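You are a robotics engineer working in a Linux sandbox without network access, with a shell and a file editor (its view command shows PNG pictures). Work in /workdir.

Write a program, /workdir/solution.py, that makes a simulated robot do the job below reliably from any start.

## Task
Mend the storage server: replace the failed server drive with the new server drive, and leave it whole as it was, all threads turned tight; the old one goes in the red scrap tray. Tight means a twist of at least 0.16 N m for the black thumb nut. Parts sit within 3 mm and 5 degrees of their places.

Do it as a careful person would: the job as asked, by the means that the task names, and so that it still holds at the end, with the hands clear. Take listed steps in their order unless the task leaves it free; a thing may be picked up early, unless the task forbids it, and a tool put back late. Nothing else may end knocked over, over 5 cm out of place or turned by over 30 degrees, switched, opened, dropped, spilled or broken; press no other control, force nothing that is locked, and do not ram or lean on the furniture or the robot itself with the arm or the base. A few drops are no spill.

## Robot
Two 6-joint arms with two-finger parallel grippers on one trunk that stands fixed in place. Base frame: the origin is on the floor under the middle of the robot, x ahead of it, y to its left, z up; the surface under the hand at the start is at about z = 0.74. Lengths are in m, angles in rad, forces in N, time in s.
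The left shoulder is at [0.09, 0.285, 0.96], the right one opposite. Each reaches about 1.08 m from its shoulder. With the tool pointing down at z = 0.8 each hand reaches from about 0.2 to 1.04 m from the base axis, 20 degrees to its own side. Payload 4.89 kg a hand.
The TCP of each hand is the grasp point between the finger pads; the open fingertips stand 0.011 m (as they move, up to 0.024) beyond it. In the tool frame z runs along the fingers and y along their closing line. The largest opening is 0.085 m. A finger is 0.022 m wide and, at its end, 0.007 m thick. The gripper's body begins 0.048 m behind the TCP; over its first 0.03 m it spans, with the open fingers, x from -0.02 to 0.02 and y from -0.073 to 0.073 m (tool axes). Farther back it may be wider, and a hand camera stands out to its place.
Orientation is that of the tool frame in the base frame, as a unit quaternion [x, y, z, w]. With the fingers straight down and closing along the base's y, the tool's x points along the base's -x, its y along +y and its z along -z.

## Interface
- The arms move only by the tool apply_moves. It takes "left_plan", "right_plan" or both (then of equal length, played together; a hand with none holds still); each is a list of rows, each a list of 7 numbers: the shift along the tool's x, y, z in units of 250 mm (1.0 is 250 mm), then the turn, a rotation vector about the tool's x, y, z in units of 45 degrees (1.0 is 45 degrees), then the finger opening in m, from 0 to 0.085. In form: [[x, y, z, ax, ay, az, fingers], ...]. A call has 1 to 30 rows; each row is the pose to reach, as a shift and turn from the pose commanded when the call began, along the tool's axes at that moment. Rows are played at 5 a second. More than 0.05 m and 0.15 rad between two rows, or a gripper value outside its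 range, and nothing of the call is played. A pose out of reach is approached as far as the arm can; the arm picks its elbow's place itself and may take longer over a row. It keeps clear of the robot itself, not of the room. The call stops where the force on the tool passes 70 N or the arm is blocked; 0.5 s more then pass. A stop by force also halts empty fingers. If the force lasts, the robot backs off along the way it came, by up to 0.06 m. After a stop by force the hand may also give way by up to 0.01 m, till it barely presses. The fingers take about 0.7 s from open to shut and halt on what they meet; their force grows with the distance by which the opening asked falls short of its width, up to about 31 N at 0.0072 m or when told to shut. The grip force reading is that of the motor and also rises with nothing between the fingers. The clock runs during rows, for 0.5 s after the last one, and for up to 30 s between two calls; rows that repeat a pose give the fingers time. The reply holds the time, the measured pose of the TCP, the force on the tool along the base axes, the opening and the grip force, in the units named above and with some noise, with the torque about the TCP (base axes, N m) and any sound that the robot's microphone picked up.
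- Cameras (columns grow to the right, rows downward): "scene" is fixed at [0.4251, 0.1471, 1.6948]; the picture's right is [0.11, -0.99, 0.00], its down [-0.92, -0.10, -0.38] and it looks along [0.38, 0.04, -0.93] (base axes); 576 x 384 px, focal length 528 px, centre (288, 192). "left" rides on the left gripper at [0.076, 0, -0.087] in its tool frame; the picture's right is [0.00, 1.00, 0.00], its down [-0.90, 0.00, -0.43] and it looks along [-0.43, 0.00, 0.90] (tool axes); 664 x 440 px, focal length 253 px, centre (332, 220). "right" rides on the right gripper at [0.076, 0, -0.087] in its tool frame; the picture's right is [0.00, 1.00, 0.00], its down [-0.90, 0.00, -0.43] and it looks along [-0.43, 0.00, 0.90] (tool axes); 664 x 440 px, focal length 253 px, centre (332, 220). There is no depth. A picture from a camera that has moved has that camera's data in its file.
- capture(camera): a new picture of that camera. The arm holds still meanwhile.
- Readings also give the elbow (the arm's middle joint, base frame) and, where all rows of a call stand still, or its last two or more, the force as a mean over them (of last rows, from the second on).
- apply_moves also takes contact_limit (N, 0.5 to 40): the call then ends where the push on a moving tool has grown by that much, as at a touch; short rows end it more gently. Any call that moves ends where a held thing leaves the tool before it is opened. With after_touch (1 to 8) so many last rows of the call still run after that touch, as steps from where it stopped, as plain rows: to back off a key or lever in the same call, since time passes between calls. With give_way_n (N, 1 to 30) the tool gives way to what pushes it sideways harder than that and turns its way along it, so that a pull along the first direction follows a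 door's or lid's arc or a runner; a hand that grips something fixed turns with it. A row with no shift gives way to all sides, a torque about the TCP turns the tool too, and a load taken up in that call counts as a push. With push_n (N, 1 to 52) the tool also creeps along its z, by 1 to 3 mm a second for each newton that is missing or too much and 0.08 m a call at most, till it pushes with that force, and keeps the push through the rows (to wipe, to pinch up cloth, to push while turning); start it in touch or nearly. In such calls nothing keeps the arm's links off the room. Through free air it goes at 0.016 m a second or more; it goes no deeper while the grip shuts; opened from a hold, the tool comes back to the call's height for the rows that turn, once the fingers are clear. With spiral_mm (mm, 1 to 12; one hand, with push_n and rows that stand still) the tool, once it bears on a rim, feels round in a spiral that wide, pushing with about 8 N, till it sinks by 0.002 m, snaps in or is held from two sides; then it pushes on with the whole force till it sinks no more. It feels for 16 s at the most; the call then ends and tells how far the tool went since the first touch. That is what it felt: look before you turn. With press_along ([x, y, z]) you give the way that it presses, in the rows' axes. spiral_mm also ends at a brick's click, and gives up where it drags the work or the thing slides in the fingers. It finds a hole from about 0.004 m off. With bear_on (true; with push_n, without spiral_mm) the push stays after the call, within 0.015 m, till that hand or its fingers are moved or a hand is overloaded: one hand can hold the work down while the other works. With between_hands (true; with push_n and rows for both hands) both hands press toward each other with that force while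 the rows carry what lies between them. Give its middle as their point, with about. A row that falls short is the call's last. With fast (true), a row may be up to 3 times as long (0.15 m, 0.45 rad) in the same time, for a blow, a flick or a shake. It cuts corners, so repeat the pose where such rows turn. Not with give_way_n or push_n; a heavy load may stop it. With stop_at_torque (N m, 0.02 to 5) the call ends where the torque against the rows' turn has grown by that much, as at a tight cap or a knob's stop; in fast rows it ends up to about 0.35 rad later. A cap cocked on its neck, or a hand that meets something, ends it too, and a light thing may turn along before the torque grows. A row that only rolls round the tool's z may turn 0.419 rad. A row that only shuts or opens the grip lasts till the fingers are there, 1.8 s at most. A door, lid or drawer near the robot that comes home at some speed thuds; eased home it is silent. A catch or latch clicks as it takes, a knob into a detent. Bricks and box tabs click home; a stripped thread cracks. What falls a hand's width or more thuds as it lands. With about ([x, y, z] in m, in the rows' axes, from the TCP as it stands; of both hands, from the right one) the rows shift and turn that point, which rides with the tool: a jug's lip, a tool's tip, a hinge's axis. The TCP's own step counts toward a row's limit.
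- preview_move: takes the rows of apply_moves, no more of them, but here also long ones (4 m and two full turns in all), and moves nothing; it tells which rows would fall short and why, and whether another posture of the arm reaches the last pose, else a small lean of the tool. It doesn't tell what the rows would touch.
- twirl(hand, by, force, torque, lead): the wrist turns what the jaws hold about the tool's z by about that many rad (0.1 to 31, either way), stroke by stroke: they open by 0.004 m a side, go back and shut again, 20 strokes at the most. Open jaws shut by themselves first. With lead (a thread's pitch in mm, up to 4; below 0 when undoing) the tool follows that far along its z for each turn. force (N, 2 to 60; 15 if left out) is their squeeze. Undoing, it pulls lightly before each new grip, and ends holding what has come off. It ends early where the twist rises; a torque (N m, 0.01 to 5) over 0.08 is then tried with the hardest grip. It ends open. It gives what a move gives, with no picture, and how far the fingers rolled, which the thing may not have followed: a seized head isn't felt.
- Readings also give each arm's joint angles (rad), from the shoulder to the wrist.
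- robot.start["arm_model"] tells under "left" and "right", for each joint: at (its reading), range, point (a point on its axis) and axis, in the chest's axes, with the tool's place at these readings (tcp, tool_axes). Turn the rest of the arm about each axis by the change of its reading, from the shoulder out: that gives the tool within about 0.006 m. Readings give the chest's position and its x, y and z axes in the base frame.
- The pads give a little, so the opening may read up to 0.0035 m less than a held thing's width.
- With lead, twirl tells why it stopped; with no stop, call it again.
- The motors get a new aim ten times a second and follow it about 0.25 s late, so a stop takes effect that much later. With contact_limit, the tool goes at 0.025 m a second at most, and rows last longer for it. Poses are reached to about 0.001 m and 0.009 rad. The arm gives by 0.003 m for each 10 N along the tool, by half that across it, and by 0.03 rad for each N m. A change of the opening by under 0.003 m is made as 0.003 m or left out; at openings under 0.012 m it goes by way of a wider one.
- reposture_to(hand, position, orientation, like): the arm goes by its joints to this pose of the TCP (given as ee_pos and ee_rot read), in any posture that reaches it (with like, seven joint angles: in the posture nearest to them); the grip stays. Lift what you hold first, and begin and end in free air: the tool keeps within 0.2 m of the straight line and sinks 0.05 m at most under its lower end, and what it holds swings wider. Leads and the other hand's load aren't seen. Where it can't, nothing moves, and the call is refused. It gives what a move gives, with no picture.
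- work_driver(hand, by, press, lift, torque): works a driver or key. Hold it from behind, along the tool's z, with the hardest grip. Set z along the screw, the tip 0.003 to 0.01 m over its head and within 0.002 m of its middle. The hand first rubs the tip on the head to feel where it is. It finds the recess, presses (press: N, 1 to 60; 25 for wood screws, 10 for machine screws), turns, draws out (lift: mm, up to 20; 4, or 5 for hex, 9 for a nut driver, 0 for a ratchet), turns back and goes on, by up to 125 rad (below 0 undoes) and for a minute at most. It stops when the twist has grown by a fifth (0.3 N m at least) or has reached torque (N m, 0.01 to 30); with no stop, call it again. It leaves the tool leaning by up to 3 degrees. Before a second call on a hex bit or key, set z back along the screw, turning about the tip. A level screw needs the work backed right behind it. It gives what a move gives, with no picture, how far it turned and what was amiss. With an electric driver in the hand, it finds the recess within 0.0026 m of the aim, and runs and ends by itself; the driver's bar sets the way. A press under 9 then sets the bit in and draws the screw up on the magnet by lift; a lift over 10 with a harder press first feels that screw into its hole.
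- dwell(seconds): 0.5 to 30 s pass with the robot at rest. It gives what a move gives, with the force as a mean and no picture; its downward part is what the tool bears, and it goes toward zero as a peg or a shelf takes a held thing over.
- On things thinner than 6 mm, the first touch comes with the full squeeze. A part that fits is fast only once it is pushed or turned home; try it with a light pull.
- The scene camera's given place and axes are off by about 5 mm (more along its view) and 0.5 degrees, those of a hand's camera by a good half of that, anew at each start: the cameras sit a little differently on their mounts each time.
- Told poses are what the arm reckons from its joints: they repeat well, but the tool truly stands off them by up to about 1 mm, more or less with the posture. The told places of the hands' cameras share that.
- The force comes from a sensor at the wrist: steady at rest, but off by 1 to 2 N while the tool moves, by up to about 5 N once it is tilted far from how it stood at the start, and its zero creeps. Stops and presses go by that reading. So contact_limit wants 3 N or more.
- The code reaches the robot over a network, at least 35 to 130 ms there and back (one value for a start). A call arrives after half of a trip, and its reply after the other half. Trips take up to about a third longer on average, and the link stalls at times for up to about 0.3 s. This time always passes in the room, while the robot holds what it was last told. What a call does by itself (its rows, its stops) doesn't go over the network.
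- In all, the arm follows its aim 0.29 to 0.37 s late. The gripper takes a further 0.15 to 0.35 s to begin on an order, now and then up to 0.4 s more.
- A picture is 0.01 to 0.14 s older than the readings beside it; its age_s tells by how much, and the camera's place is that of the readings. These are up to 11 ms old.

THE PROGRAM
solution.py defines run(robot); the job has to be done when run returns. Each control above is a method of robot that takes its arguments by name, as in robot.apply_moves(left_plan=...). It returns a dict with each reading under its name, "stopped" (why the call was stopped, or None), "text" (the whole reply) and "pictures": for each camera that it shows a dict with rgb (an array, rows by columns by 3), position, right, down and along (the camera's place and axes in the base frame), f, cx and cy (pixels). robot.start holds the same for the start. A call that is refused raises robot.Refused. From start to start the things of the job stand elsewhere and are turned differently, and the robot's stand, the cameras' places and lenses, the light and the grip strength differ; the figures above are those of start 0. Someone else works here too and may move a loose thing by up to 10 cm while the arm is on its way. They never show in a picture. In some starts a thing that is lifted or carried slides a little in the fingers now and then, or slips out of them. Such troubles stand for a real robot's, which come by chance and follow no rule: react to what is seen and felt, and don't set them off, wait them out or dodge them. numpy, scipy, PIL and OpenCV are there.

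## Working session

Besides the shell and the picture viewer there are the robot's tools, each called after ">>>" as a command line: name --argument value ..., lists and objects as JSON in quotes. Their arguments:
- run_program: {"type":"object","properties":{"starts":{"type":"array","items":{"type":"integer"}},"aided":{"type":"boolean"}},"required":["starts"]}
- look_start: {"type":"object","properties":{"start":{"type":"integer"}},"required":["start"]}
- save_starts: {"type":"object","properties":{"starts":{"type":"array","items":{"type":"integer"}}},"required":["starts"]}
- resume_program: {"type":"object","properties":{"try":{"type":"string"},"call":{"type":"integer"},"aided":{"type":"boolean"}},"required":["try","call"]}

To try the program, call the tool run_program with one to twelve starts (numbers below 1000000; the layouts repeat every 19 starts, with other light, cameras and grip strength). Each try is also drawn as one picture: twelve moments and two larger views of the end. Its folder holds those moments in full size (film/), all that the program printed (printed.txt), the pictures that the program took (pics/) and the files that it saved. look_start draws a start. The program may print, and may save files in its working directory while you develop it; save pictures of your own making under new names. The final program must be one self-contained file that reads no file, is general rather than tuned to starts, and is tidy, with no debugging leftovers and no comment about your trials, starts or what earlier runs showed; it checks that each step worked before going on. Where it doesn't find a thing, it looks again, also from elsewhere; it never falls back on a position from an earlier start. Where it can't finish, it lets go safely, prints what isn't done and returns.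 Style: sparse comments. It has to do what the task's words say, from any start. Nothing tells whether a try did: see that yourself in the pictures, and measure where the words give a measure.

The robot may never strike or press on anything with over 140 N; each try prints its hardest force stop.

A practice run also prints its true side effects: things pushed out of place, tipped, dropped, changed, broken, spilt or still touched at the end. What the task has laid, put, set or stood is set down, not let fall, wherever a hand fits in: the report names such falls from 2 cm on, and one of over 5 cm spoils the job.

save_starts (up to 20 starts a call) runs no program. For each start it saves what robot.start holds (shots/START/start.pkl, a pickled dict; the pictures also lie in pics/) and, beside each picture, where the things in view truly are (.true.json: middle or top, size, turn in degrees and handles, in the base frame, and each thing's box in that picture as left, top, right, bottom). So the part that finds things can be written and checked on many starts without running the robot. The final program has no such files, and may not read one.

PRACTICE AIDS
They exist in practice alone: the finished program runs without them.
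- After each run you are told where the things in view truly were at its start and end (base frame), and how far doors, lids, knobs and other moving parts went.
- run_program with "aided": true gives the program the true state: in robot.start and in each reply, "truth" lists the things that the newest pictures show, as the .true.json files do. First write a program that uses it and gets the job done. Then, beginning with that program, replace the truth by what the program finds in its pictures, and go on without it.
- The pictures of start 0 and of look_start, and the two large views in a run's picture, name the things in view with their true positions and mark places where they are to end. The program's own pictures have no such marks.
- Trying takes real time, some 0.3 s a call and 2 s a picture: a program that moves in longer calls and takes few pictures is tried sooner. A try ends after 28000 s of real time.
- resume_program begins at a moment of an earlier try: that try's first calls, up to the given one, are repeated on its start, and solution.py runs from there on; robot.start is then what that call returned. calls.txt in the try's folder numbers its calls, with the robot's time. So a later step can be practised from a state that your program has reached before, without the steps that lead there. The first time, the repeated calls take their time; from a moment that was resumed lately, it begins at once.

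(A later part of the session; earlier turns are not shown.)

View /workdir/tmp/a.png

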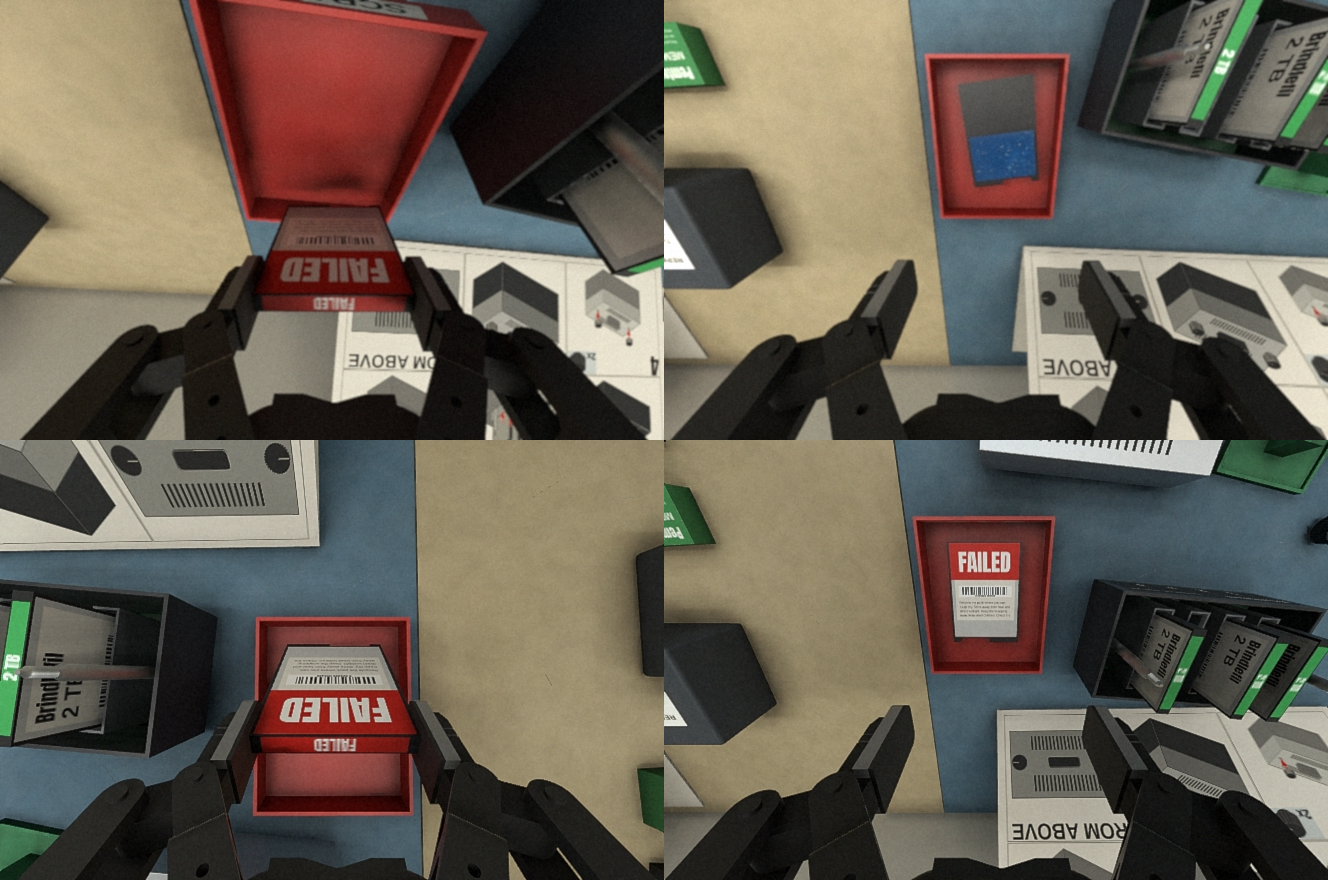

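```bash
cd /workdir && wc -l dev/p*.py && cat dev/p3.py
```

```text
   77 dev/p1.py
  215 dev/p2.py
  316 dev/p3.py
  253 dev/p4.py
  614 dev/p5.py
 1475 total


# Heights over the bench, and sizes. The server's frame lies in the middle of its hood's top, y along it.
BENCH = 0.74
SERVER_TOP, HOOD_HEIGHT = 0.118, 0.048
NUT_HEIGHT, NUT_COLLAR, NUT_RADIUS, COLLAR_RADIUS = 0.018, 0.005, 0.0117, 0.006
KNURL = UP * (NUT_COLLAR + NUT_HEIGHT) / 2
STUDS, BAYS, BAY_TOP = (0.07, -0.07), (0.045, 0.015, -0.015, -0.045), -0.008
DRIVE_LENGTH, SPARE_TOP, TRAY_FLOOR, TRAY_RIM = 0.1, 0.104, 0.004, 0.028
PITCH, THREAD = 0.0008, 0.005
VENT_PITCH = 0.006
ALL_YAWS = np.radians(np.arange(-90, 90, 6))

Part = namedtuple('Part', 'name half bottom top')
NUT = Part('nut', (NUT_RADIUS, NUT_RADIUS), 0, NUT_HEIGHT)
HOOD = Part('hood', (0.05, 0.084), -HOOD_HEIGHT, 0)
FAILED = Part('failed drive', (0.035, 0.005), -DRIVE_LENGTH, 0)
SPARE = FAILED._replace(name='new drive')
SERVER = Part('server', HOOD.half, -SERVER_TOP, 0)
HANDLE = Part('handle', (0.008, 0.027), 0, 0.02)

HOOD_EDGES = outline(0, 0, 0, 0.05, 0.084, (14, 20), 'grey', 0) + [
    e for x in (-0.03, 0.03) for k in range(-8, 9)
    for e in outline(x, VENT_PITCH * k, 0, 0.011, 0.001, (3, 1), 'grey', -1, limit=0.0025)]
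HOOD_PATTERN = ('white', (0.056, 0.09), [
    (0, 0, 0.056, 0.09, 0.4), (0, 0, 0.05, 0.084, 1), (0, 0, 0.009, 0.027, 0.1),
    (0.03, 0, 0.011, 0.05, 0.65), (-0.03, 0, 0.011, 0.05, 0.65),
    (0, 0.07, 0.012, None, 0.55), (0, -0.07, 0.012, None, 0.55)])
HOLDER_PATTERN = ('green', (0.072, 0.054), [(0, 0, 0.06, 0.0425, 1), (0, 0, 0.035, 0.012, 0.7)])
STRIP_PATTERN = ('green', (0.036, 0.0075), [(0, 0, 0.03, 0.0042, 1), (0, 0, 0.006, 0.003, 0.5)])
TRAY_PATTERN = ('red', (0.087, 0.072), [(0, 0, 0.075, 0.06, 1)])
TRAY_EDGES = outline(0, 0, 0, 0.075, 0.06, (15, 12), 'red', 1)
NUT_PATTERN = ('lit', (0.021, 0.021), [(0, 0, 0.021, 0.021, 1), (0, 0, 0.0135, None, 0)])
NUT_HULLS = [[(radius * np.cos(a), radius * np.sin(a), z) for a in np.arange(24) * PI / 12 for z in ends]
             for radius, ends in ((NUT_RADIUS, (NUT_COLLAR, NUT_HEIGHT)), (COLLAR_RADIUS, (0, NUT_COLLAR)))]
# A nut comes to rest upright, upside down, on collar and knurl, or on its side: (tilt, heading).
NUT_POSTURES = [(0, 0), (PI, 0)] + [(tilt, k * PI / 18) for tilt in (0.72, PI / 2) for k in range(36)]


def strip_edges(y=0.0, z=0.0, channel='green'):
    return outline(0, y, z, 0.0302, 0.0042, (12, 4), channel, 1)


def nut_edges(view, T):
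    """The outline of an upright nut (frame at its foot): far half of the top, near half of the knurl's base."""
    camera = place(np.linalg.inv(T), view.camera()[:3, 3])
    towards = np.arctan2(camera[1], camera[0])
    half = np.linspace(-1.45, 1.45, 21)
    return (arc(0, 0, NUT_HEIGHT, NUT_RADIUS, towards + PI + half, 'lit', -1)
            + arc(0, 0, NUT_COLLAR, NUT_RADIUS, towards + half, 'lit', -1))


def like(T, reference):
    """T, turned by half a turn if that brings it nearer to the reference."""
    return T if abs(wrap(yaw_of(T) - yaw_of(reference))) <= PI / 2 else T @ frame(yaw=PI)


def attempts(guess):
    """Search windows (radius, yaws), first the near one."""
    yield 0.012, yaw_of(guess) + np.radians(np.arange(-6, 7, 3))
    yield 0.13, yaw_of(guess) + ALL_YAWS


def fit_hood(view, T, freedom):
    T, share = fit([view], HOOD_EDGES, T, freedom)
    for _ in range(3):
        # The vents repeat, so the fit may have caught the wrong ones.
        shift = max(range(-12, 13), key=lambda k: support(view, HOOD_EDGES, T @ frame((0, k * VENT_PITCH, 0))))
        if shift == 0:
            break
        T, share = fit([view], HOOD_EDGES, T @ frame((0, shift * VENT_PITCH, 0)), freedom, (0.002, 0.001))
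    return T, share


def see_hood(view, guess, freedom=FREE):
    best, most = fit_hood(view, guess, freedom)
    for radius, yaws in attempts(guess):
        if most > 0.86:
            break
        for _, T in search(view, HOOD_PATTERN, guess[:3, 3], radius, yaws, 0.002, 2):
            T, share = fit_hood(view, T, freedom)
            if share > most:
                best, most = T, share
    return best if most > 0.75 else None


def see_server(view, guess):
    """The closed server, whose height is known."""
    hood = see_hood(view, guess, LEVEL)
    return None if hood is None else at_height(hood, guess[2, 3])


def see_case(view, guess, bays=BAYS):
    """The open server, by the strips of the drives in these bays and by its rim."""
    pattern = ('vivid', (0.04, 0.08), [(0, y, 0.03, 0.0042, 1) for y in bays])
    strips = [e for y in bays for e in strip_edges(y, BAY_TOP, 'vivid')]
    rim = outline(0, 0, -HOOD_HEIGHT, 0.0501, 0.0842, (8, 12), 'grey', 0)
    for radius, yaws in attempts(guess):
        for score, T in search(view, pattern, guess[:3, 3] + BAY_TOP * UP, radius, yaws, 0.0015, 3):
            T, share = fit([view], strips, raised(T, -BAY_TOP), LEVEL, (0.003, 0.002, 0.001))
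            if share > 0.55 and agreement(view, rim, T, 0.002) > 0.3 and abs(T[2, 3] - guess[2, 3]) < 0.005:
                return at_height(T, guess[2, 3])
    return None


def see_strip(view, guess, radius):
    yaws = yaw_of(guess) + np.radians(np.arange(-9, 10, 3))
    for score, T in search(view, STRIP_PATTERN, guess[:3, 3], radius, yaws, 0.001):
        T, share = fit([view], strip_edges(), T, FLAT, (0.003, 0.002, 0.001))
        if score > 0.4 and share > 0.6:
            return T
    return None


def holders(view, centre, radius, yaws):
    """Places where the new drive may stand, as (score, frame of its top)."""
    found = []
    for score, T in search(view, HOLDER_PATTERN, centre - (SPARE_TOP - 0.006) * UP, radius, yaws, 0.003, 3):
        T = raised(T, SPARE_TOP - 0.006)
        strips = search(view, STRIP_PATTERN, T[:3, 3], 0.015, yaw_of(T) + np.radians([-8, -4, 0, 4, 8]), 0.0015)
        found += [((score + more) / 2, top) for more, top in strips]
    return sorted(found, key=lambda m: -m[0])


def see_spare(view, guess):
    found = see_strip(view, guess, 0.008)
    if found is None:
        for score, T in holders(view, guess[:3, 3], 0.13, yaw_of(guess) + ALL_YAWS):
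            found = see_strip(view, T, 0.005) if score > 0.45 else None
            if found is not None:
                break
    return found


def see_tray(view, guess):
    for radius, yaws in attempts(guess):
        for score, T in search(view, TRAY_PATTERN, guess[:3, 3], radius, yaws, 0.003):
            T, share = fit([view], TRAY_EDGES, T, FLAT, (0.012, 0.008, 0.004, 0.002))
            if score + share > 1.05 and share > 0.4:
                return T
    return None


def see_nut(view, guess):
    """An upright nut close to the guess."""
    for score, T in search(view, NUT_PATTERN, guess[:3, 3] + KNURL, 0.01, [0], 0.0015):
        T = frame(-KNURL) @ T
        T, share = fit([view], nut_edges(view, T), T, (0.03, 0.03) + (1e-5,) * 4, (0.004, 0.002, 0.001))
        if score > 0.45 and share > 0.65:
            return T
    return None


def underside(nut):
    return place(nut, NUT_HULLS)[..., 2].min()


def nut_posture(views, point):
    """How a nut lies near this point of a level surface, by its silhouettes; returns (likeness, frame)."""
    plane, step, size = frame(point + KNURL), 0.0005, 54
    sights = []
    for view in views:
        lit, seen = view.plan_view(view.channels['lit'], plane, (0.037, 0.037), step)
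        if seen.mean() > 0.3:
            dark = np.clip((0.6 - lit / (np.percentile(lit[seen], 70) + 1)) / 0.12, -1, 1)
            sights.append((view.camera()[:3, 3], np.float32(dark * seen), np.float32(seen)))
    best = (0.0, None)
    for tilt, heading in NUT_POSTURES if len(sights) > 1 else []:
        T = frame(point, heading) @ twist([0, 0, 0, 0, tilt, 0]) @ frame(-KNURL)
        T = raised(T, point[2] - underside(T))
        match, weight = 0, 0
        for eye, dark, seen in sights:
            shape = np.zeros((2 * size + 1, 2 * size + 1), np.float32)
            for rays in place(T, NUT_HULLS) - eye:
                cast = eye + rays * (plane[2, 3] - eye[2]) / rays[:, 2:] - point
                cv2.fillConvexPoly(shape, cv2.convexHull(np.int32(np.round(cast[:, 1::-1] / step + size))), 1)
            around = cv2.dilate(shape, np.ones((13, 13), np.uint8))
            match = match + cv2.matchTemplate(dark, 2 * shape - around, cv2.TM_CCORR)
            weight = weight + np.maximum(cv2.matchTemplate(seen, around, cv2.TM_CCORR), 0.6 * around.sum())
        likeness = match / weight
        if likeness.max() > best[0]:
            shift = np.subtract(np.unravel_index(likeness.argmax(), likeness.shape), len(likeness) // 2) * step
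            best = (likeness.max(), frame((*shift, 0)) @ T)
    return best


def dark_spots(views, centre):
    """Points of the level surface through the centre where something like a nut shows."""
    spots = []
    for view in views:
        for score, T in search(view, NUT_PATTERN, centre + KNURL, 0.2, [0], 0.002, 6):
            point = T[:3, 3] - KNURL
            if score > 0.4 and all(np.linalg.norm(point - other) > 0.008 for other in spots):
                spots.append(point)
    return spots


def stud_is_bare(view, server, stud):
    ring = [(0.007 * np.cos(a), stud + 0.007 * np.sin(a), 0.02) for a in np.arange(12) * PI / 6]
    sheet = [(x, 0.9 * stud, 0) for x in (-0.04, -0.03, -0.02, 0.02, 0.03, 0.04)]
    return view.mean('lit', place(server, ring)) > 0.4 * view.mean('lit', place(server, sheet))


def strip_colour(view, T):
    points = place(T, [(x, 0, 0) for x in np.linspace(-0.028, 0.028, 29)])
    return next((colour for colour in ('red', 'green') if view.mean(colour, points) > 20), None)


def redness(view, T, half):
    """The share of red in a level patch, as far as it is in view."""
    red, seen = view.plan_view(view.channels['red'], T, half, 0.002)
    return np.mean(red[seen] > 20) if seen.mean() > 0.2 else 1.0


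def tray_is_there(view, tray):
    return redness(view, tray, (0.072, 0.057)) > 0.85


def tray_is_empty(view, tray):
    return redness(view, raised(tray, TRAY_FLOOR + 0.01 - TRAY_RIM), (0.05, 0.035)) > 0.75


def held_nut(view, guess):
    """The nut between the fingers; the picture tells its shift along the tool's x, the height is taken as given."""
    rim = [e for e in nut_edges(view, guess) if abs(e[2][0]) > 0.6]
    T, share = fit([view], rim, guess, (0.005,) + (1e-5,) * 5, (0.006, 0.003, 0.0015))
    return T if share > 0.5 else None


def held_drive(view, guess):
    """A drive pinched by its faces (frame at its top), seen on its edge."""
    near = np.sign(place(np.linalg.inv(guess), view.camera()[:3, 3])[0])
    x, half = 0.035 * near, 0.0047
    model = strip_edges() + edge((x, -half, -DRIVE_LENGTH), (x, half, -DRIVE_LENGTH), (0, 0, -1), 4, 'grey', -1)
    for s in (-1, 1):
        model += edge((x, s * half, -0.02), (x, s * half, -DRIVE_LENGTH), (0, s, 0), 12, 'grey', -1)
    T, share = fit([view], model, guess, (0.01, 0.0005, 0.01, 0.01, 0.1, 0.005), (0.012, 0.008, 0.004, 0.002, 0.001))
    return T if share > 0.6 else None


def calibrate(views, hood, mount, height):
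    """Finds how the camera sits on the hand from several views of the hood; returns the hood's frame."""
    matches = []
    for view in views:
        T = see_hood(view, hood)
        if T is not None:
            matches.append((view, find_edges(view, HOOD_EDGES, like(T, hood), 0.001)[0]))
    if len(matches) < len(views) - 1:
        return None
    start = frame((*hood[:2, 3], height), yaw_of(hood))

    def residual(x):
        T = start @ frame(x[:3], x[3])
        return np.concatenate([soften(misfit(v, m, T, x[4:]), 0.5) for v, m in matches]
                              + [x[4:] / 0.005, 3 * soften(x[2:3] / 0.001, 1.0)])
    x = least_squares(residual, np.r_[np.zeros(4), mount], x_scale=0.001).x
    T = start @ frame(x[:3], x[3])
    if max(np.median(np.abs(misfit(v, m, T, x[4:]))) for v, m in matches) > 0.5:
        return None
    mount[:] = x[4:]
    return T


class Floor:
    """Where the bench is bare, judged by its colour."""
    STEP, HALF = 0.005, (0.4, 0.5)

    def __init__(self, views, origin):
        self.origin = origin
        xs, ys = (np.arange(-round(h / self.STEP), round(h / self.STEP) + 1) * self.STEP for h in self.HALF)
        self.points = np.stack(np.meshgrid(xs + origin[0], ys + origin[1], indexing='ij'), -1)
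        bare = np.zeros(self.points.shape[:2], bool)
        near = np.linalg.norm(self.points - origin[:2], axis=-1) < 0.25
        for view in views:
            image, seen = view.plan_view(cv2.GaussianBlur(view.rgb, (0, 0), 1.0), frame(origin), self.HALF, self.STEP)
            total = image.sum(-1) + 1
            hue = image[..., ::2] / total[..., None]
            lit = seen & near & (total > 120)
            if lit.sum() < 100:
                continue
            counts, *bins = np.histogram2d(*hue[lit].T, bins=50, range=[(0, 0.3), (0.3, 0.7)])
            if counts.max() < 5:
                continue
            peak = np.unravel_index(cv2.GaussianBlur(counts, (0, 0), 1.5).argmax(), counts.shape)
            alike = np.linalg.norm(hue - [b[k] + (b[1] - b[0]) / 2 for b, k in zip(bins, peak)], axis=-1) < 0.04
            level = total / np.median(total[alike & lit])
            bare |= seen & alike & (level > 0.5) & (level < 1.7)
        self.bare = cv2.medianBlur(bare.astype(np.uint8), 3)

    def is_bare(self, point):
        return self.bare.flat[np.linalg.norm(self.points - point[:2], axis=-1).argmin()]

    def room(self, boxes):
        """Distance of each point from the nearest thing or edge."""
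        bare = self.bare.copy()
        for T, half, _ in boxes:
            local = (self.points - T[:2, 3]) @ frame(yaw=yaw_of(T))[:2, :2]
            bare[np.all(np.abs(local) < half, -1)] = 0
        bare[[0, -1]] = bare[:, [0, -1]] = 0
        return cv2.distanceTransform(bare, cv2.DIST_L2, 5) * self.STEP

    def places(self, boxes, half, yaws, margin, near):
        """Frames on the bench for a footprint, the roomiest (up to the margin) and nearest first."""
        room = self.room(boxes)
        ticks = np.arange(-20, 21) * self.STEP
        cells = np.stack(np.meshgrid(ticks, ticks, indexing='ij'), -1)
        cost = 0.03 * np.linalg.norm(self.points - near[:2], axis=-1) + 0.02 * self.points[..., 0]
        merits = []
        for rank, yaw in enumerate(yaws):
            footprint = np.all(np.abs(cells @ frame(yaw=yaw)[:2, :2]) <= half, -1)
            left = cv2.erode(room, footprint.astype(np.uint8))
            merits.append(np.where(left > 0.3 * margin, np.minimum(left, margin) - cost - 0.0002 * rank, -np.inf))
        merits = np.array(merits)[:, ::2, ::2]
        for index in np.argsort(-merits, axis=None)[:np.isfinite(merits).sum()]:
            k, i, j = np.unravel_index(index, merits.shape)
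            yield frame((*self.points[2 * i, 2 * j], self.origin[2]), yaws[k])
```

```bash
cd /workdir && cat dev/p1.py dev/p2.py
```

```text
"""Swaps the failed drive of the storage server and closes the server again."""
import copy
from collections import namedtuple
from functools import partial

import cv2
import numpy as np
from scipy.optimize import least_squares
from scipy.spatial.transform import Rotation

PI = np.pi
UP = np.array([0.0, 0.0, 1.0])
CAMERA = (0.076, 0.0, -0.087)


def wrap(angle, period=2 * PI):
    return (angle + period / 2) % period - period / 2


def frame(position=(0, 0, 0), yaw=0.0):
    T = np.eye(4)
    T[:3, :3] = Rotation.from_euler('z', yaw).as_matrix()
    T[:3, 3] = position
    return T


def twist(values):
    T = frame(values[:3])
    T[:3, :3] = Rotation.from_rotvec(values[3:]).as_matrix()
    return T


def untwist(T):
    return np.r_[T[:3, 3], Rotation.from_matrix(T[:3, :3]).as_rotvec()]


def place(T, points):
    return np.asarray(points, float) @ T[:3, :3].T + T[:3, 3]


def yaw_of(T):
    return np.arctan2(-T[0, 1], T[1, 1])


def lean_of(T):
    return np.arctan2(-T[2, 0], -T[2, 2])


def gap(a, b):
    """Horizontal distance between two frames."""
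    return np.linalg.norm(a[:2, 3] - b[:2, 3])


def tool(position, yaw=0.0, lean=0.0):
    """Fingers down. At yaw 0 the camera is on the robot's side; a positive lean lowers it."""
    return frame(position, yaw) @ twist([0, 0, 0, 0, PI - lean, 0])


def raised(T, height):
    return frame(UP * height) @ T


def at_height(T, z):
    return raised(T, z - T[2, 3])


def tilt_of(T):
    return np.arccos(np.clip(T[2, 2], -1, 1))


def covers(T, half, point):
    return np.all(np.abs((point[:2] - T[:2, 3]) @ frame(yaw=yaw_of(T))[:2, :2]) < half)


def corners(T, part, margin=0.0):
    x, y = np.add(part.half, margin)
    return place(T, [(a, b, c) for a in (-x, x) for b in (-y, y) for c in (part.bottom - margin, part.top + margin)])


class View:
    """One picture. `mount` is the camera's correction, shared with its arm and refined in place."""

    def __init__(self, picture, mount=None, tool_pose=None, opening=0.085):
        self.rgb = picture['rgb'].astype(np.float32)
        self.f = picture['f']
        self.centre = np.array([picture['cx'], picture['cy']]) - 0.5
        self.told = frame(picture['position'] if tool_pose is None else place(tool_pose, CAMERA))
        self.told[:3, :3] = np.column_stack([picture[k] for k in ('right', 'down', 'along')])
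        self.mount = np.zeros(6) if mount is None else mount
        self.tool = tool_pose
        r, g, b = cv2.split(self.rgb)
        green, red = g - (r + b) / 2, r - (g + b) / 2
        white = self.rgb.min(-1)
        self.channels = {'grey': (r + g + b) / 3, 'white': white, 'lit': 2 * self.rgb.max(-1) - white,
                         'green': green, 'red': red, 'vivid': np.maximum(green, red)}
        self.clear = np.ones(r.shape, np.float32)
        if tool_pose is not None:
            self.mask_gripper(opening)

    def camera(self, mount=None):
        return self.told @ twist(self.mount if mount is None else mount)

    def project(self, points, mount=None):
        C = self.camera(mount)
        local = (points - C[:3, 3]) @ C[:3, :3]
        return self.centre + self.f * local[..., :2] / np.maximum(local[..., 2:], 1e-3)

    def mask_gripper(self, opening):
        half, tip = opening / 2, finger_tip(opening)
        boxes = [(0.012, half - 0.001, half + 0.009, tip - 0.04, tip),
                 (0.009, half + 0.006, half + 0.017, tip - 0.04, tip - 0.012),
                 (0.02, half * 0.75, half + 0.012, -0.06, tip - 0.042),
                 (0.012, half * 0.75, half + 0.028, -0.06, tip - 0.04),
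                 (0.012, half * 0.4, 0.045 + half * 0.7, -0.075, tip - 0.055),
                 (0.022, 0, 0.04, -0.085, -0.058)]
        margin = 5 if self.mount.any() else 21
        for side in (-1, 1):
            for x, y0, y1, z0, z1 in boxes:
                self.mask(place(self.tool, [(a, side * b, c) for a in (-x, x) for b in (y0, y1) for c in (z0, z1)]))
        self.clear = cv2.erode(self.clear, np.ones((margin, margin), np.uint8))

    def mask(self, points):
        cv2.fillConvexPoly(self.clear, cv2.convexHull(self.project(points).astype(np.int32)), 0)

    def without(self, solids):
        view = copy.copy(self)
        view.clear = self.clear.copy()
        for points in solids:
            view.mask(points)
        return view

    def sample(self, image, pixels):
        pixels = np.asarray(pixels, np.float32)
        flat = pixels.reshape(-1, pixels.shape[-2], 2)
        values = cv2.remap(image, flat, None, cv2.INTER_LINEAR, borderValue=0)
        return values.reshape(pixels.shape[:-1] + image.shape[2:])

    def plan_view(self, image, T, half, step):
        """The image as it lies on the xy plane of T (rows along x), and where it is seen."""
        xs, ys = (np.arange(-round(h / step), round(h / step) + 1) * step for h in half)
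        grid = np.stack([*np.meshgrid(xs, ys, indexing='ij'), np.zeros((len(xs), len(ys)))], -1)
        pixels = self.project(place(T, grid))
        return self.sample(image, pixels), self.sample(self.clear, pixels) > 0.99

    def mean(self, channel, points):
        pixels = self.project(np.asarray(points))
        seen = self.sample(self.clear, pixels) > 0.99
        return np.median(self.sample(self.channels[channel], pixels)[seen]) if seen.sum() > 2 else np.nan


def finger_tip(opening):
    return np.interp(opening, [0, 0.025, 0.045, 0.07, 0.085], [0.024, 0.0235, 0.0215, 0.016, 0.011])


def edge(start, end, outward, count, channel, sign, limit=1.0):
    """Samples of a straight edge; sign 1 is brighter inside, -1 darker inside, 0 either."""
    start, end = np.array(start, float), np.array(end, float)
    along = (end - start) / np.linalg.norm(end - start)
    return [(start + (end - start) * t, along, np.array(outward, float), channel, sign, limit)
            for t in (np.arange(count) + 1) / (count + 1)]


def outline(x, y, z, hx, hy, counts, channel, sign, limit=1.0):
    edges = []
    for s in (-1, 1):
        edges += edge((x - hx, y + s * hy, z), (x + hx, y + s * hy, z), (0, s, 0), counts[0], channel, sign, limit)
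        edges += edge((x + s * hx, y - hy, z), (x + s * hx, y + hy, z), (s, 0, 0), counts[1], channel, sign)
    return edges


def arc(x, y, z, radius, angles, channel, sign):
    return [(np.array([x + radius * c, y + radius * s, z]), np.array([-s, c, 0]), np.array([c, s, 0]),
             channel, sign, 1.0) for c, s in zip(np.cos(angles), np.sin(angles))]


def find_edges(view, model, T, span):
    """Looks across each model edge for the picture's edge; also counts the edges that agree and those in view."""
    model = [e for e in model if e[5] >= span]
    points, along, outward, channel, sign, _ = (np.array(column) for column in zip(*model))
    at = view.project(place(T, points))
    tangent = view.project(place(T, points + 1e-4 * along)) - at
    tangent /= np.linalg.norm(tangent, axis=1, keepdims=True)
    normal = tangent[:, ::-1] * [1, -1]
    scale = np.sum((view.project(place(T, points + 1e-4 * outward)) - at) * normal, 1) / 1e-4
    normal *= np.sign(scale)[:, None]
    reach = np.clip(np.abs(scale) * span, 1.6, 24)
    offsets = np.arange(-np.ceil(reach.max()) - 1.5, np.ceil(reach.max()) + 1.6, 0.5)
    line = at[:, None] + offsets[:, None] * normal[:, None]
    profile = np.zeros(line.shape[:2])
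    for name in set(channel):
        rows = channel == name
        profile[rows] = np.mean([view.sample(view.channels[name], line[rows] + k * tangent[rows, None])
                                 for k in (-1, 0, 1)], 0)
    drop = profile[:, :-3] - profile[:, 3:]
    drop = np.where(sign[:, None] == 0, np.abs(drop), drop * sign[:, None])
    offsets = (offsets[:-3] + offsets[3:]) / 2
    clear = view.sample(view.clear, line) > 0.99
    peak = np.zeros_like(drop, bool)
    peak[:, 1:-1] = (drop[:, 1:-1] >= drop[:, :-2]) & (drop[:, 1:-1] > drop[:, 2:])
    near = np.abs(offsets) / reach[:, None]
    merit = drop * (1 - 0.5 * near ** 2) * (peak & (near <= 1) & clear[:, :-3] & clear[:, 3:])
    best = np.clip(merit.argmax(1), 1, len(offsets) - 2)
    rows = np.arange(len(best))
    seen = view.sample(view.clear, at) > 0.99
    found = seen & (merit[rows, best] > 6)
    a, b, c = (drop[rows, best + k] for k in (-1, 0, 1))
    shift = offsets[best] + 0.25 * (a - c) / np.minimum(a - 2 * b + c, -1e-6)
    pixels = at + shift[:, None] * normal
    return (points[found], pixels[found], normal[found]), np.sum(found & (np.abs(shift) < 0.8)), seen.sum()


def agreement(view, model, T, span=0.001):
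    _, good, seen = find_edges(view, model, T, span)
    return good / max(seen, 0.25 * len(model))


def support(view, model, T):
    _, good, seen = find_edges(view, model, T, 0.001)
    return 2 * good - seen


def misfit(view, match, T, mount=None):
    points, pixels, normals = match
    return np.sum((view.project(place(T, points), mount) - pixels) * normals, 1)


def soften(residual, scale):
    return scale * np.sign(residual) * np.sqrt(np.log1p((residual / scale) ** 2))


FLAT = (0.03, 0.03, 1e-5, 1e-5, 1e-5, 0.2)
LEVEL = (0.03, 0.03, 0.002, 1e-5, 1e-5, 0.2)
FREE = (0.03, 0.03, 0.02, 0.1, 0.1, 0.2)


def fit(views, model, guess, freedom=FLAT, spans=(0.006, 0.004, 0.002, 0.001)):
    """Refines a pose on the edges of the views; returns it with the share of edges that agree."""
    freedom = np.array(freedom)
    x = np.zeros(6)
    for span in spans:
        T = guess @ twist(x * freedom)
        matches = [find_edges(v, model, T, span)[0] for v in views]
        scale = max(0.4, span * 400)

        def residual(values):
            moved = guess @ twist(values * freedom)
            return np.concatenate([soften(misfit(v, m, moved), scale) for v, m in zip(views, matches)] + [values])
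        x = least_squares(residual, x, method='lm', max_nfev=100).x
    T = guess @ twist(x * freedom)
    return T, np.mean([agreement(v, model, T, spans[-1]) for v in views])


def draw(patches, xs, ys, step):
    image = np.zeros((len(xs), len(ys)), np.float32)
    for x, y, hx, hy, value in patches:
        if hy is None:
            inside = hx - np.hypot(xs[:, None] - x, ys - y)
        else:
            inside = np.minimum(hx - abs(xs[:, None] - x), hy - abs(ys - y))
        image += np.clip(inside / step + 0.5, 0, 1) * (value - image)
    return image


def search(view, pattern, centre, radius, yaws, step, count=1):
    """The best matches of a flat pattern around a point, as (score, frame), best first."""
    channel, half, patches = pattern
    xs, ys = (np.arange(-round(h / step), round(h / step) + 1) * step for h in half)
    template = cv2.GaussianBlur(draw(patches, xs, ys, step), (0, 0), 1.0)
    apart = min(half)
    found = []
    for yaw in yaws:
        T = frame(centre, yaw)
        image, seen = view.plan_view(view.channels[channel], T, np.add(half, radius), step)
        if not seen.any():
            continue
        image[~seen] = np.median(image[seen])
        image = cv2.GaussianBlur(image, (0, 0), 1.0)
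        score = cv2.matchTemplate(image, template, cv2.TM_CCOEFF_NORMED)
        middle = np.s_[len(xs) // 2:len(xs) // 2 + score.shape[0], len(ys) // 2:len(ys) // 2 + score.shape[1]]
        level, square, share = (cv2.blur(a, template.shape[::-1])[middle] for a in (image, image ** 2, 1.0 * seen))
        spread = np.sqrt(np.maximum(square - level ** 2, 0))
        score *= spread / np.hypot(spread, 5) * np.clip(share * 2, 0, 1)
        for _ in range(count):
            i, j = np.unravel_index(score.argmax(), score.shape)
            offset = np.subtract((i, j), np.array(score.shape) // 2) * step
            found.append((score[i, j], T @ frame((*offset, 0))))
            cv2.circle(score, (int(j), int(i)), int(apart / step), -1, -1)
    best = []
    for score, T in sorted(found, key=lambda m: -m[0]):
        if all(gap(T, other) > apart for _, other in best):
            best.append((score, T))
    return best[:count]
```

```bash
cd /workdir && cat dev/p4.py
```

```text
SHUT, WIDE = 0.0, 0.085
SAFE, CLEAR, HIGH = BENCH + 0.19, BENCH + 0.146, BENCH + 0.27
LEANS = (0, -0.3, 0.3, -0.55, 0.55, -0.8)
SEEK = [(0, 0, 0)] + [(r * np.cos(a), r * np.sin(a), 0) for r, count in ((0.0012, 6), (0.0024, 12))
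                      for a in np.linspace(0, 2 * PI, count, endpoint=False)]


class Trouble(Exception):
    """A step did not work; it may be tried again."""


class Lost(Trouble):
    """A part is not where it should be; `where` is its last known frame."""

    def __init__(self, text, where):
        super().__init__(text)
        self.where = where


def hand_spheres(pose, opening):
    """The hand as spheres: centres and radii."""
    half = opening / 2
    spheres = [(0, 0, -0.07, 0.022), (0, 0, -0.14, 0.056), (0, 0, -0.19, 0.056), (0, 0, -0.24, 0.06),
               (0.08, 0, -0.1, 0.03)]
    spheres += [(0.044 * np.cos(a), 0.044 * np.sin(a), -0.095, 0.012) for a in np.arange(16) * PI / 8]
    for side in (-1, 1):
        spheres += [(0, side * (half + 0.002), 0.008, 0.012), (0, side * (half + 0.006), -0.015, 0.014),
                    (0, side * (half + 0.012), -0.04, 0.018), (0, side * (0.044 + half / 4), -0.065, 0.02)]
    spheres = np.array(spheres)
    return place(pose, spheres[:, :3]), spheres[:, 3]


def clearance(pose, opening, boxes):
    """Least distance between the hand and upright boxes (frame, half size, top)."""
    centres, radii = hand_spheres(pose, opening)
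    least = np.inf
    for T, size, top in boxes:
        local = (centres[:, :2] - T[:2, 3]) @ frame(yaw=yaw_of(T))[:2, :2]
        beyond = np.maximum(np.column_stack([np.abs(local) - size, centres[:, 2] - top]), 0)
        least = min(least, np.min(np.linalg.norm(beyond, axis=1) - radii))
    return least


def delivering(target, held, point=(0, 0, 0)):
    """The tool pose that brings a thing, held at `held` in the tool's frame, to the target."""
    pose = target @ np.linalg.inv(held)
    pose = tool((0, 0, 0), yaw_of(pose), lean_of(pose))
    pose[:3, 3] = place(target, point) - place(pose @ held, point)
    return pose


def fingertips(pose):
    """The height of the fingers' lowest corner."""
    return place(pose, [(x, 0, finger_tip(SHUT)) for x in (-0.011, 0.011)])[:, 2].min()


def righting(held):
    """The tool's pose over the origin at which a held nut comes down most nearly upright."""
    pose = min((tool((0, 0, 0), 0, lean) for lean in LEANS), key=lambda T: tilt_of(T @ held) + 0.3 * abs(lean_of(T)))
    nut = pose @ held
    return frame((*-place(nut, KNURL)[:2], -min(underside(nut), fingertips(pose)))) @ pose


def pinches(nut):
    """Tool poses that pinch a lying nut, with the tilt that each has to leave in it."""
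    count = 4 if 0.1 < tilt_of(nut) < 3 else 12
    for yaw in yaw_of(nut) + np.arange(count) * 2 * PI / count:
        for lean in LEANS:
            pose = tool(place(nut, KNURL), yaw, lean) @ frame((-0.007 * lean, 0, -0.0185))
            pose = raised(pose, max(0, underside(nut) + 0.002 - fingertips(pose)))
            held = np.linalg.inv(pose) @ nut
            yield pose, tilt_of(righting(held) @ held)


class Arm:
    def __init__(self, robot, hand):
        self.robot, self.hand = robot, hand
        self.side = 1 if hand == 'left' else -1
        self.shoulder = np.array([0.06, 0.42 * self.side, 0.96])
        self.rest = tool((0.45, 0.47 * self.side, 1.1))
        self.mount = np.zeros(6)
        self.opening, self.heard = WIDE, ''
        self.load = self.held = self.gauge = None
        self.read(robot.start)

    def read(self, reply):
        self.pose = frame(reply[self.hand + '_ee_pos'])
        self.pose[:3, :3] = Rotation.from_quat(reply[self.hand + '_ee_rot']).as_matrix()
        self.aim = self.pose
        self.width = reply[self.hand + '_gripper_width']
        self.squeeze = reply[self.hand + '_grip_force']
        self.heard += ' '.join(line for line in reply.get('text', '').splitlines() if line.startswith('heard'))
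        stopped = reply.get('stopped') or ''
        if self.load and (self.width < 0.5 * self.gauge or 'left the tool' in stopped):
            part, self.load = self.load, None
            raise Lost(f'the {part.name} slipped out of the fingers', self.pose @ self.held)
        return stopped

    @property
    def height(self):
        return self.pose[2, 3]

    def wrist(self, pose):
        """The wrist's place seen from the shoulder, and the azimuth of the arm's plane."""
        v = pose[:3, 3] - 0.242 * pose[:3, 2] - self.shoulder
        return v, np.arctan2(v[1], v[0]) + self.side * np.arcsin(0.134 / max(np.hypot(v[0], v[1]), 0.14))

    def yaw(self, pose):
        azimuth = self.wrist(pose)[1]
        return azimuth + wrap(yaw_of(pose) - azimuth)

    def slack(self, pose):
        """How much farther the arm could stretch at this pose."""
        v, azimuth = self.wrist(pose)
        normal = np.array([-np.sin(azimuth), np.cos(azimuth), 0])
        link = np.cross(pose[:3, 2], normal)
        v = v - 0.1 * link / np.linalg.norm(link)
        return 0.817 - np.linalg.norm(v - normal * (v @ normal))

    def ease(self, poses):
        if any(abs(self.yaw(pose) - self.wrist(pose)[1]) > 2.93 for pose in poses):
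            return -1.0
        return min(self.slack(pose) for pose in poses)

    def within(self, pose):
        """The pose, drawn towards the shoulder as far as reach demands."""
        pose = pose.copy()
        while self.slack(pose) < 0.006 and gap(pose, frame(self.shoulder)) > 0.3:
            pose[:2, 3] += 0.002 * (self.shoulder[:2] - pose[:2, 3]) / gap(pose, frame(self.shoulder))
        return pose

    def play(self, poses, **options):
        rows = []
        for pose in poses:
            step = untwist(np.linalg.inv(self.aim) @ pose)
            rows.append([float(v) for v in (*step[:3] / 0.25, *step[3:] / (PI / 4), self.opening)])
        stopped = self.read(self.robot.apply_moves(**{self.hand + '_plan': rows}, **options))
        # Rows count from the commanded pose, of which the reading is only a rough measure.
        error = untwist(np.linalg.inv(poses[-1]) @ self.pose)
        if not stopped and 'push_n' not in options and np.linalg.norm(error[:3]) < 0.003:
            self.aim = poses[-1] @ twist(0.3 * error)
        return stopped

    def line(self, target, step):
        start = np.r_[self.aim[:3, 3], self.yaw(self.aim), lean_of(self.aim)]
        change = np.r_[target[:3, 3], self.yaw(target), lean_of(target)] - start
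        count = int(np.ceil(max(np.linalg.norm(change[:3]) / step, np.linalg.norm(change[3:]) / 0.13, 1)))
        return [tool(v[:3], *v[3:]) for v in start + change * np.arange(1, count + 1)[:, None] / count]

    def move(self, target, step=0.04, limit=None, loose=False):
        """Goes straight to the target, or as straight as reach allows if loose; returns whether a touch ended it."""
        options = {'contact_limit': limit} if limit else {}
        short = 0
        while short < 3:
            poses = [self.within(pose) if loose else pose for pose in self.line(target, step)]
            last = len(poses) <= 22
            stopped = self.play(poses[:22] + poses[-1:] * (2 if last and not limit else 0), **options)
            if limit and 'as much as was asked' in stopped:
                return True
            if stopped:
                raise Trouble(f'the {self.hand} arm was stopped')
            if np.linalg.norm(self.pose[:3, 3] - poses[:22][-1][:3, 3]) > 0.004:
                short += 1
            elif last:
                return False
        raise Trouble(f'the {self.hand} arm fell short')

    def align(self, target):
        for _ in range(3):
            self.move(target)
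            if gap(self.pose, target) < 0.0005:
                return

    def lower(self, target):
        """Goes to a pose where nothing should be in the way, feeling for what is."""
        for _ in range(2):
            if not self.move(target, 0.004, limit=5) or self.height < target[2, 3] + 0.002:
                return
            self.move(raised(self.aim, 0.004))
        raise Trouble('something is in the way')

    def touch(self, target, beyond=0.008):
        """Goes down slowly till it bears; returns how far above the target that was."""
        if not self.move(raised(target, -beyond), 0.0015, limit=4):
            return -np.inf
        return self.height - target[2, 3]

    def seek(self, target, lift, tolerance, beyond):
        """Lowers the load to the target, trying round about it for as long as it catches higher up."""
        for offset in SEEK:
            pose = frame(offset) @ target
            self.align(raised(pose, lift))
            above = self.touch(pose, beyond)
            if above < tolerance:
                return above
            lift = above + 0.004
            self.move(raised(self.aim, 0.004))
        raise Trouble(f'the {self.load.name} does not go into its place')

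    def cruising(self, pose):
        """The height at which the hand and its load clear everything on the bench."""
        if not self.load:
            return SAFE
        return max(SAFE, CLEAR + pose[2, 3] - corners(pose @ self.held, self.load)[:, 2].min())

    def rise(self, height=0.0):
        height = max(height, self.cruising(self.aim))
        if self.height < height - 0.003:
            self.move(at_height(self.aim, height), 0.02, loose=True)

    def travel(self, target):
        """Goes over everything to the target, or to above it."""
        height = max(self.cruising(target), self.cruising(tool(target[:3, 3], 0, lean_of(self.aim))))
        self.rise(height)
        self.move(at_height(target, max(height, target[2, 3])), 0.025 if self.load else 0.035, loose=True)

    def park(self):
        if gap(self.pose, self.rest) > 0.01:
            self.travel(self.rest)

    def jaws(self, opening):
        self.opening, self.load = opening, None
        self.play([self.aim] * 2)

    def release(self):
        self.jaws(min(self.width + 0.015, WIDE))

    def hold(self, part, T):
        self.load, self.held, self.gauge = part, np.linalg.inv(self.pose) @ T, self.width

    def grasp(self, part, T, width, tolerance=0.0035):
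        opening = self.opening
        self.jaws(SHUT)
        if abs(self.width - width) > tolerance:
            self.jaws(opening)
            raise Trouble(f'the fingers missed the {part.name}')
        self.hold(part, T)

    def twirl(self, by, **options):
        """Turns a nut along its thread; returns why that stopped and how far the fingers rolled."""
        reply = self.robot.twirl(hand=self.hand, by=by, force=30, lead=float(np.sign(by)) * PITCH * 1000, **options)
        stopped = self.read(reply)
        self.opening = SHUT if self.squeeze > 5 else self.width
        return stopped, abs(np.sum(reply.get('fingers rolled', 0.0)))

    def look(self, at_load=False):
        picture = self.robot.capture(camera=self.hand)['pictures'][self.hand]
        view = View(picture, self.mount, self.pose, self.width)
        if self.load and not at_load:
            view.mask(corners(self.pose @ self.held, self.load, 0.003))
        return view
```

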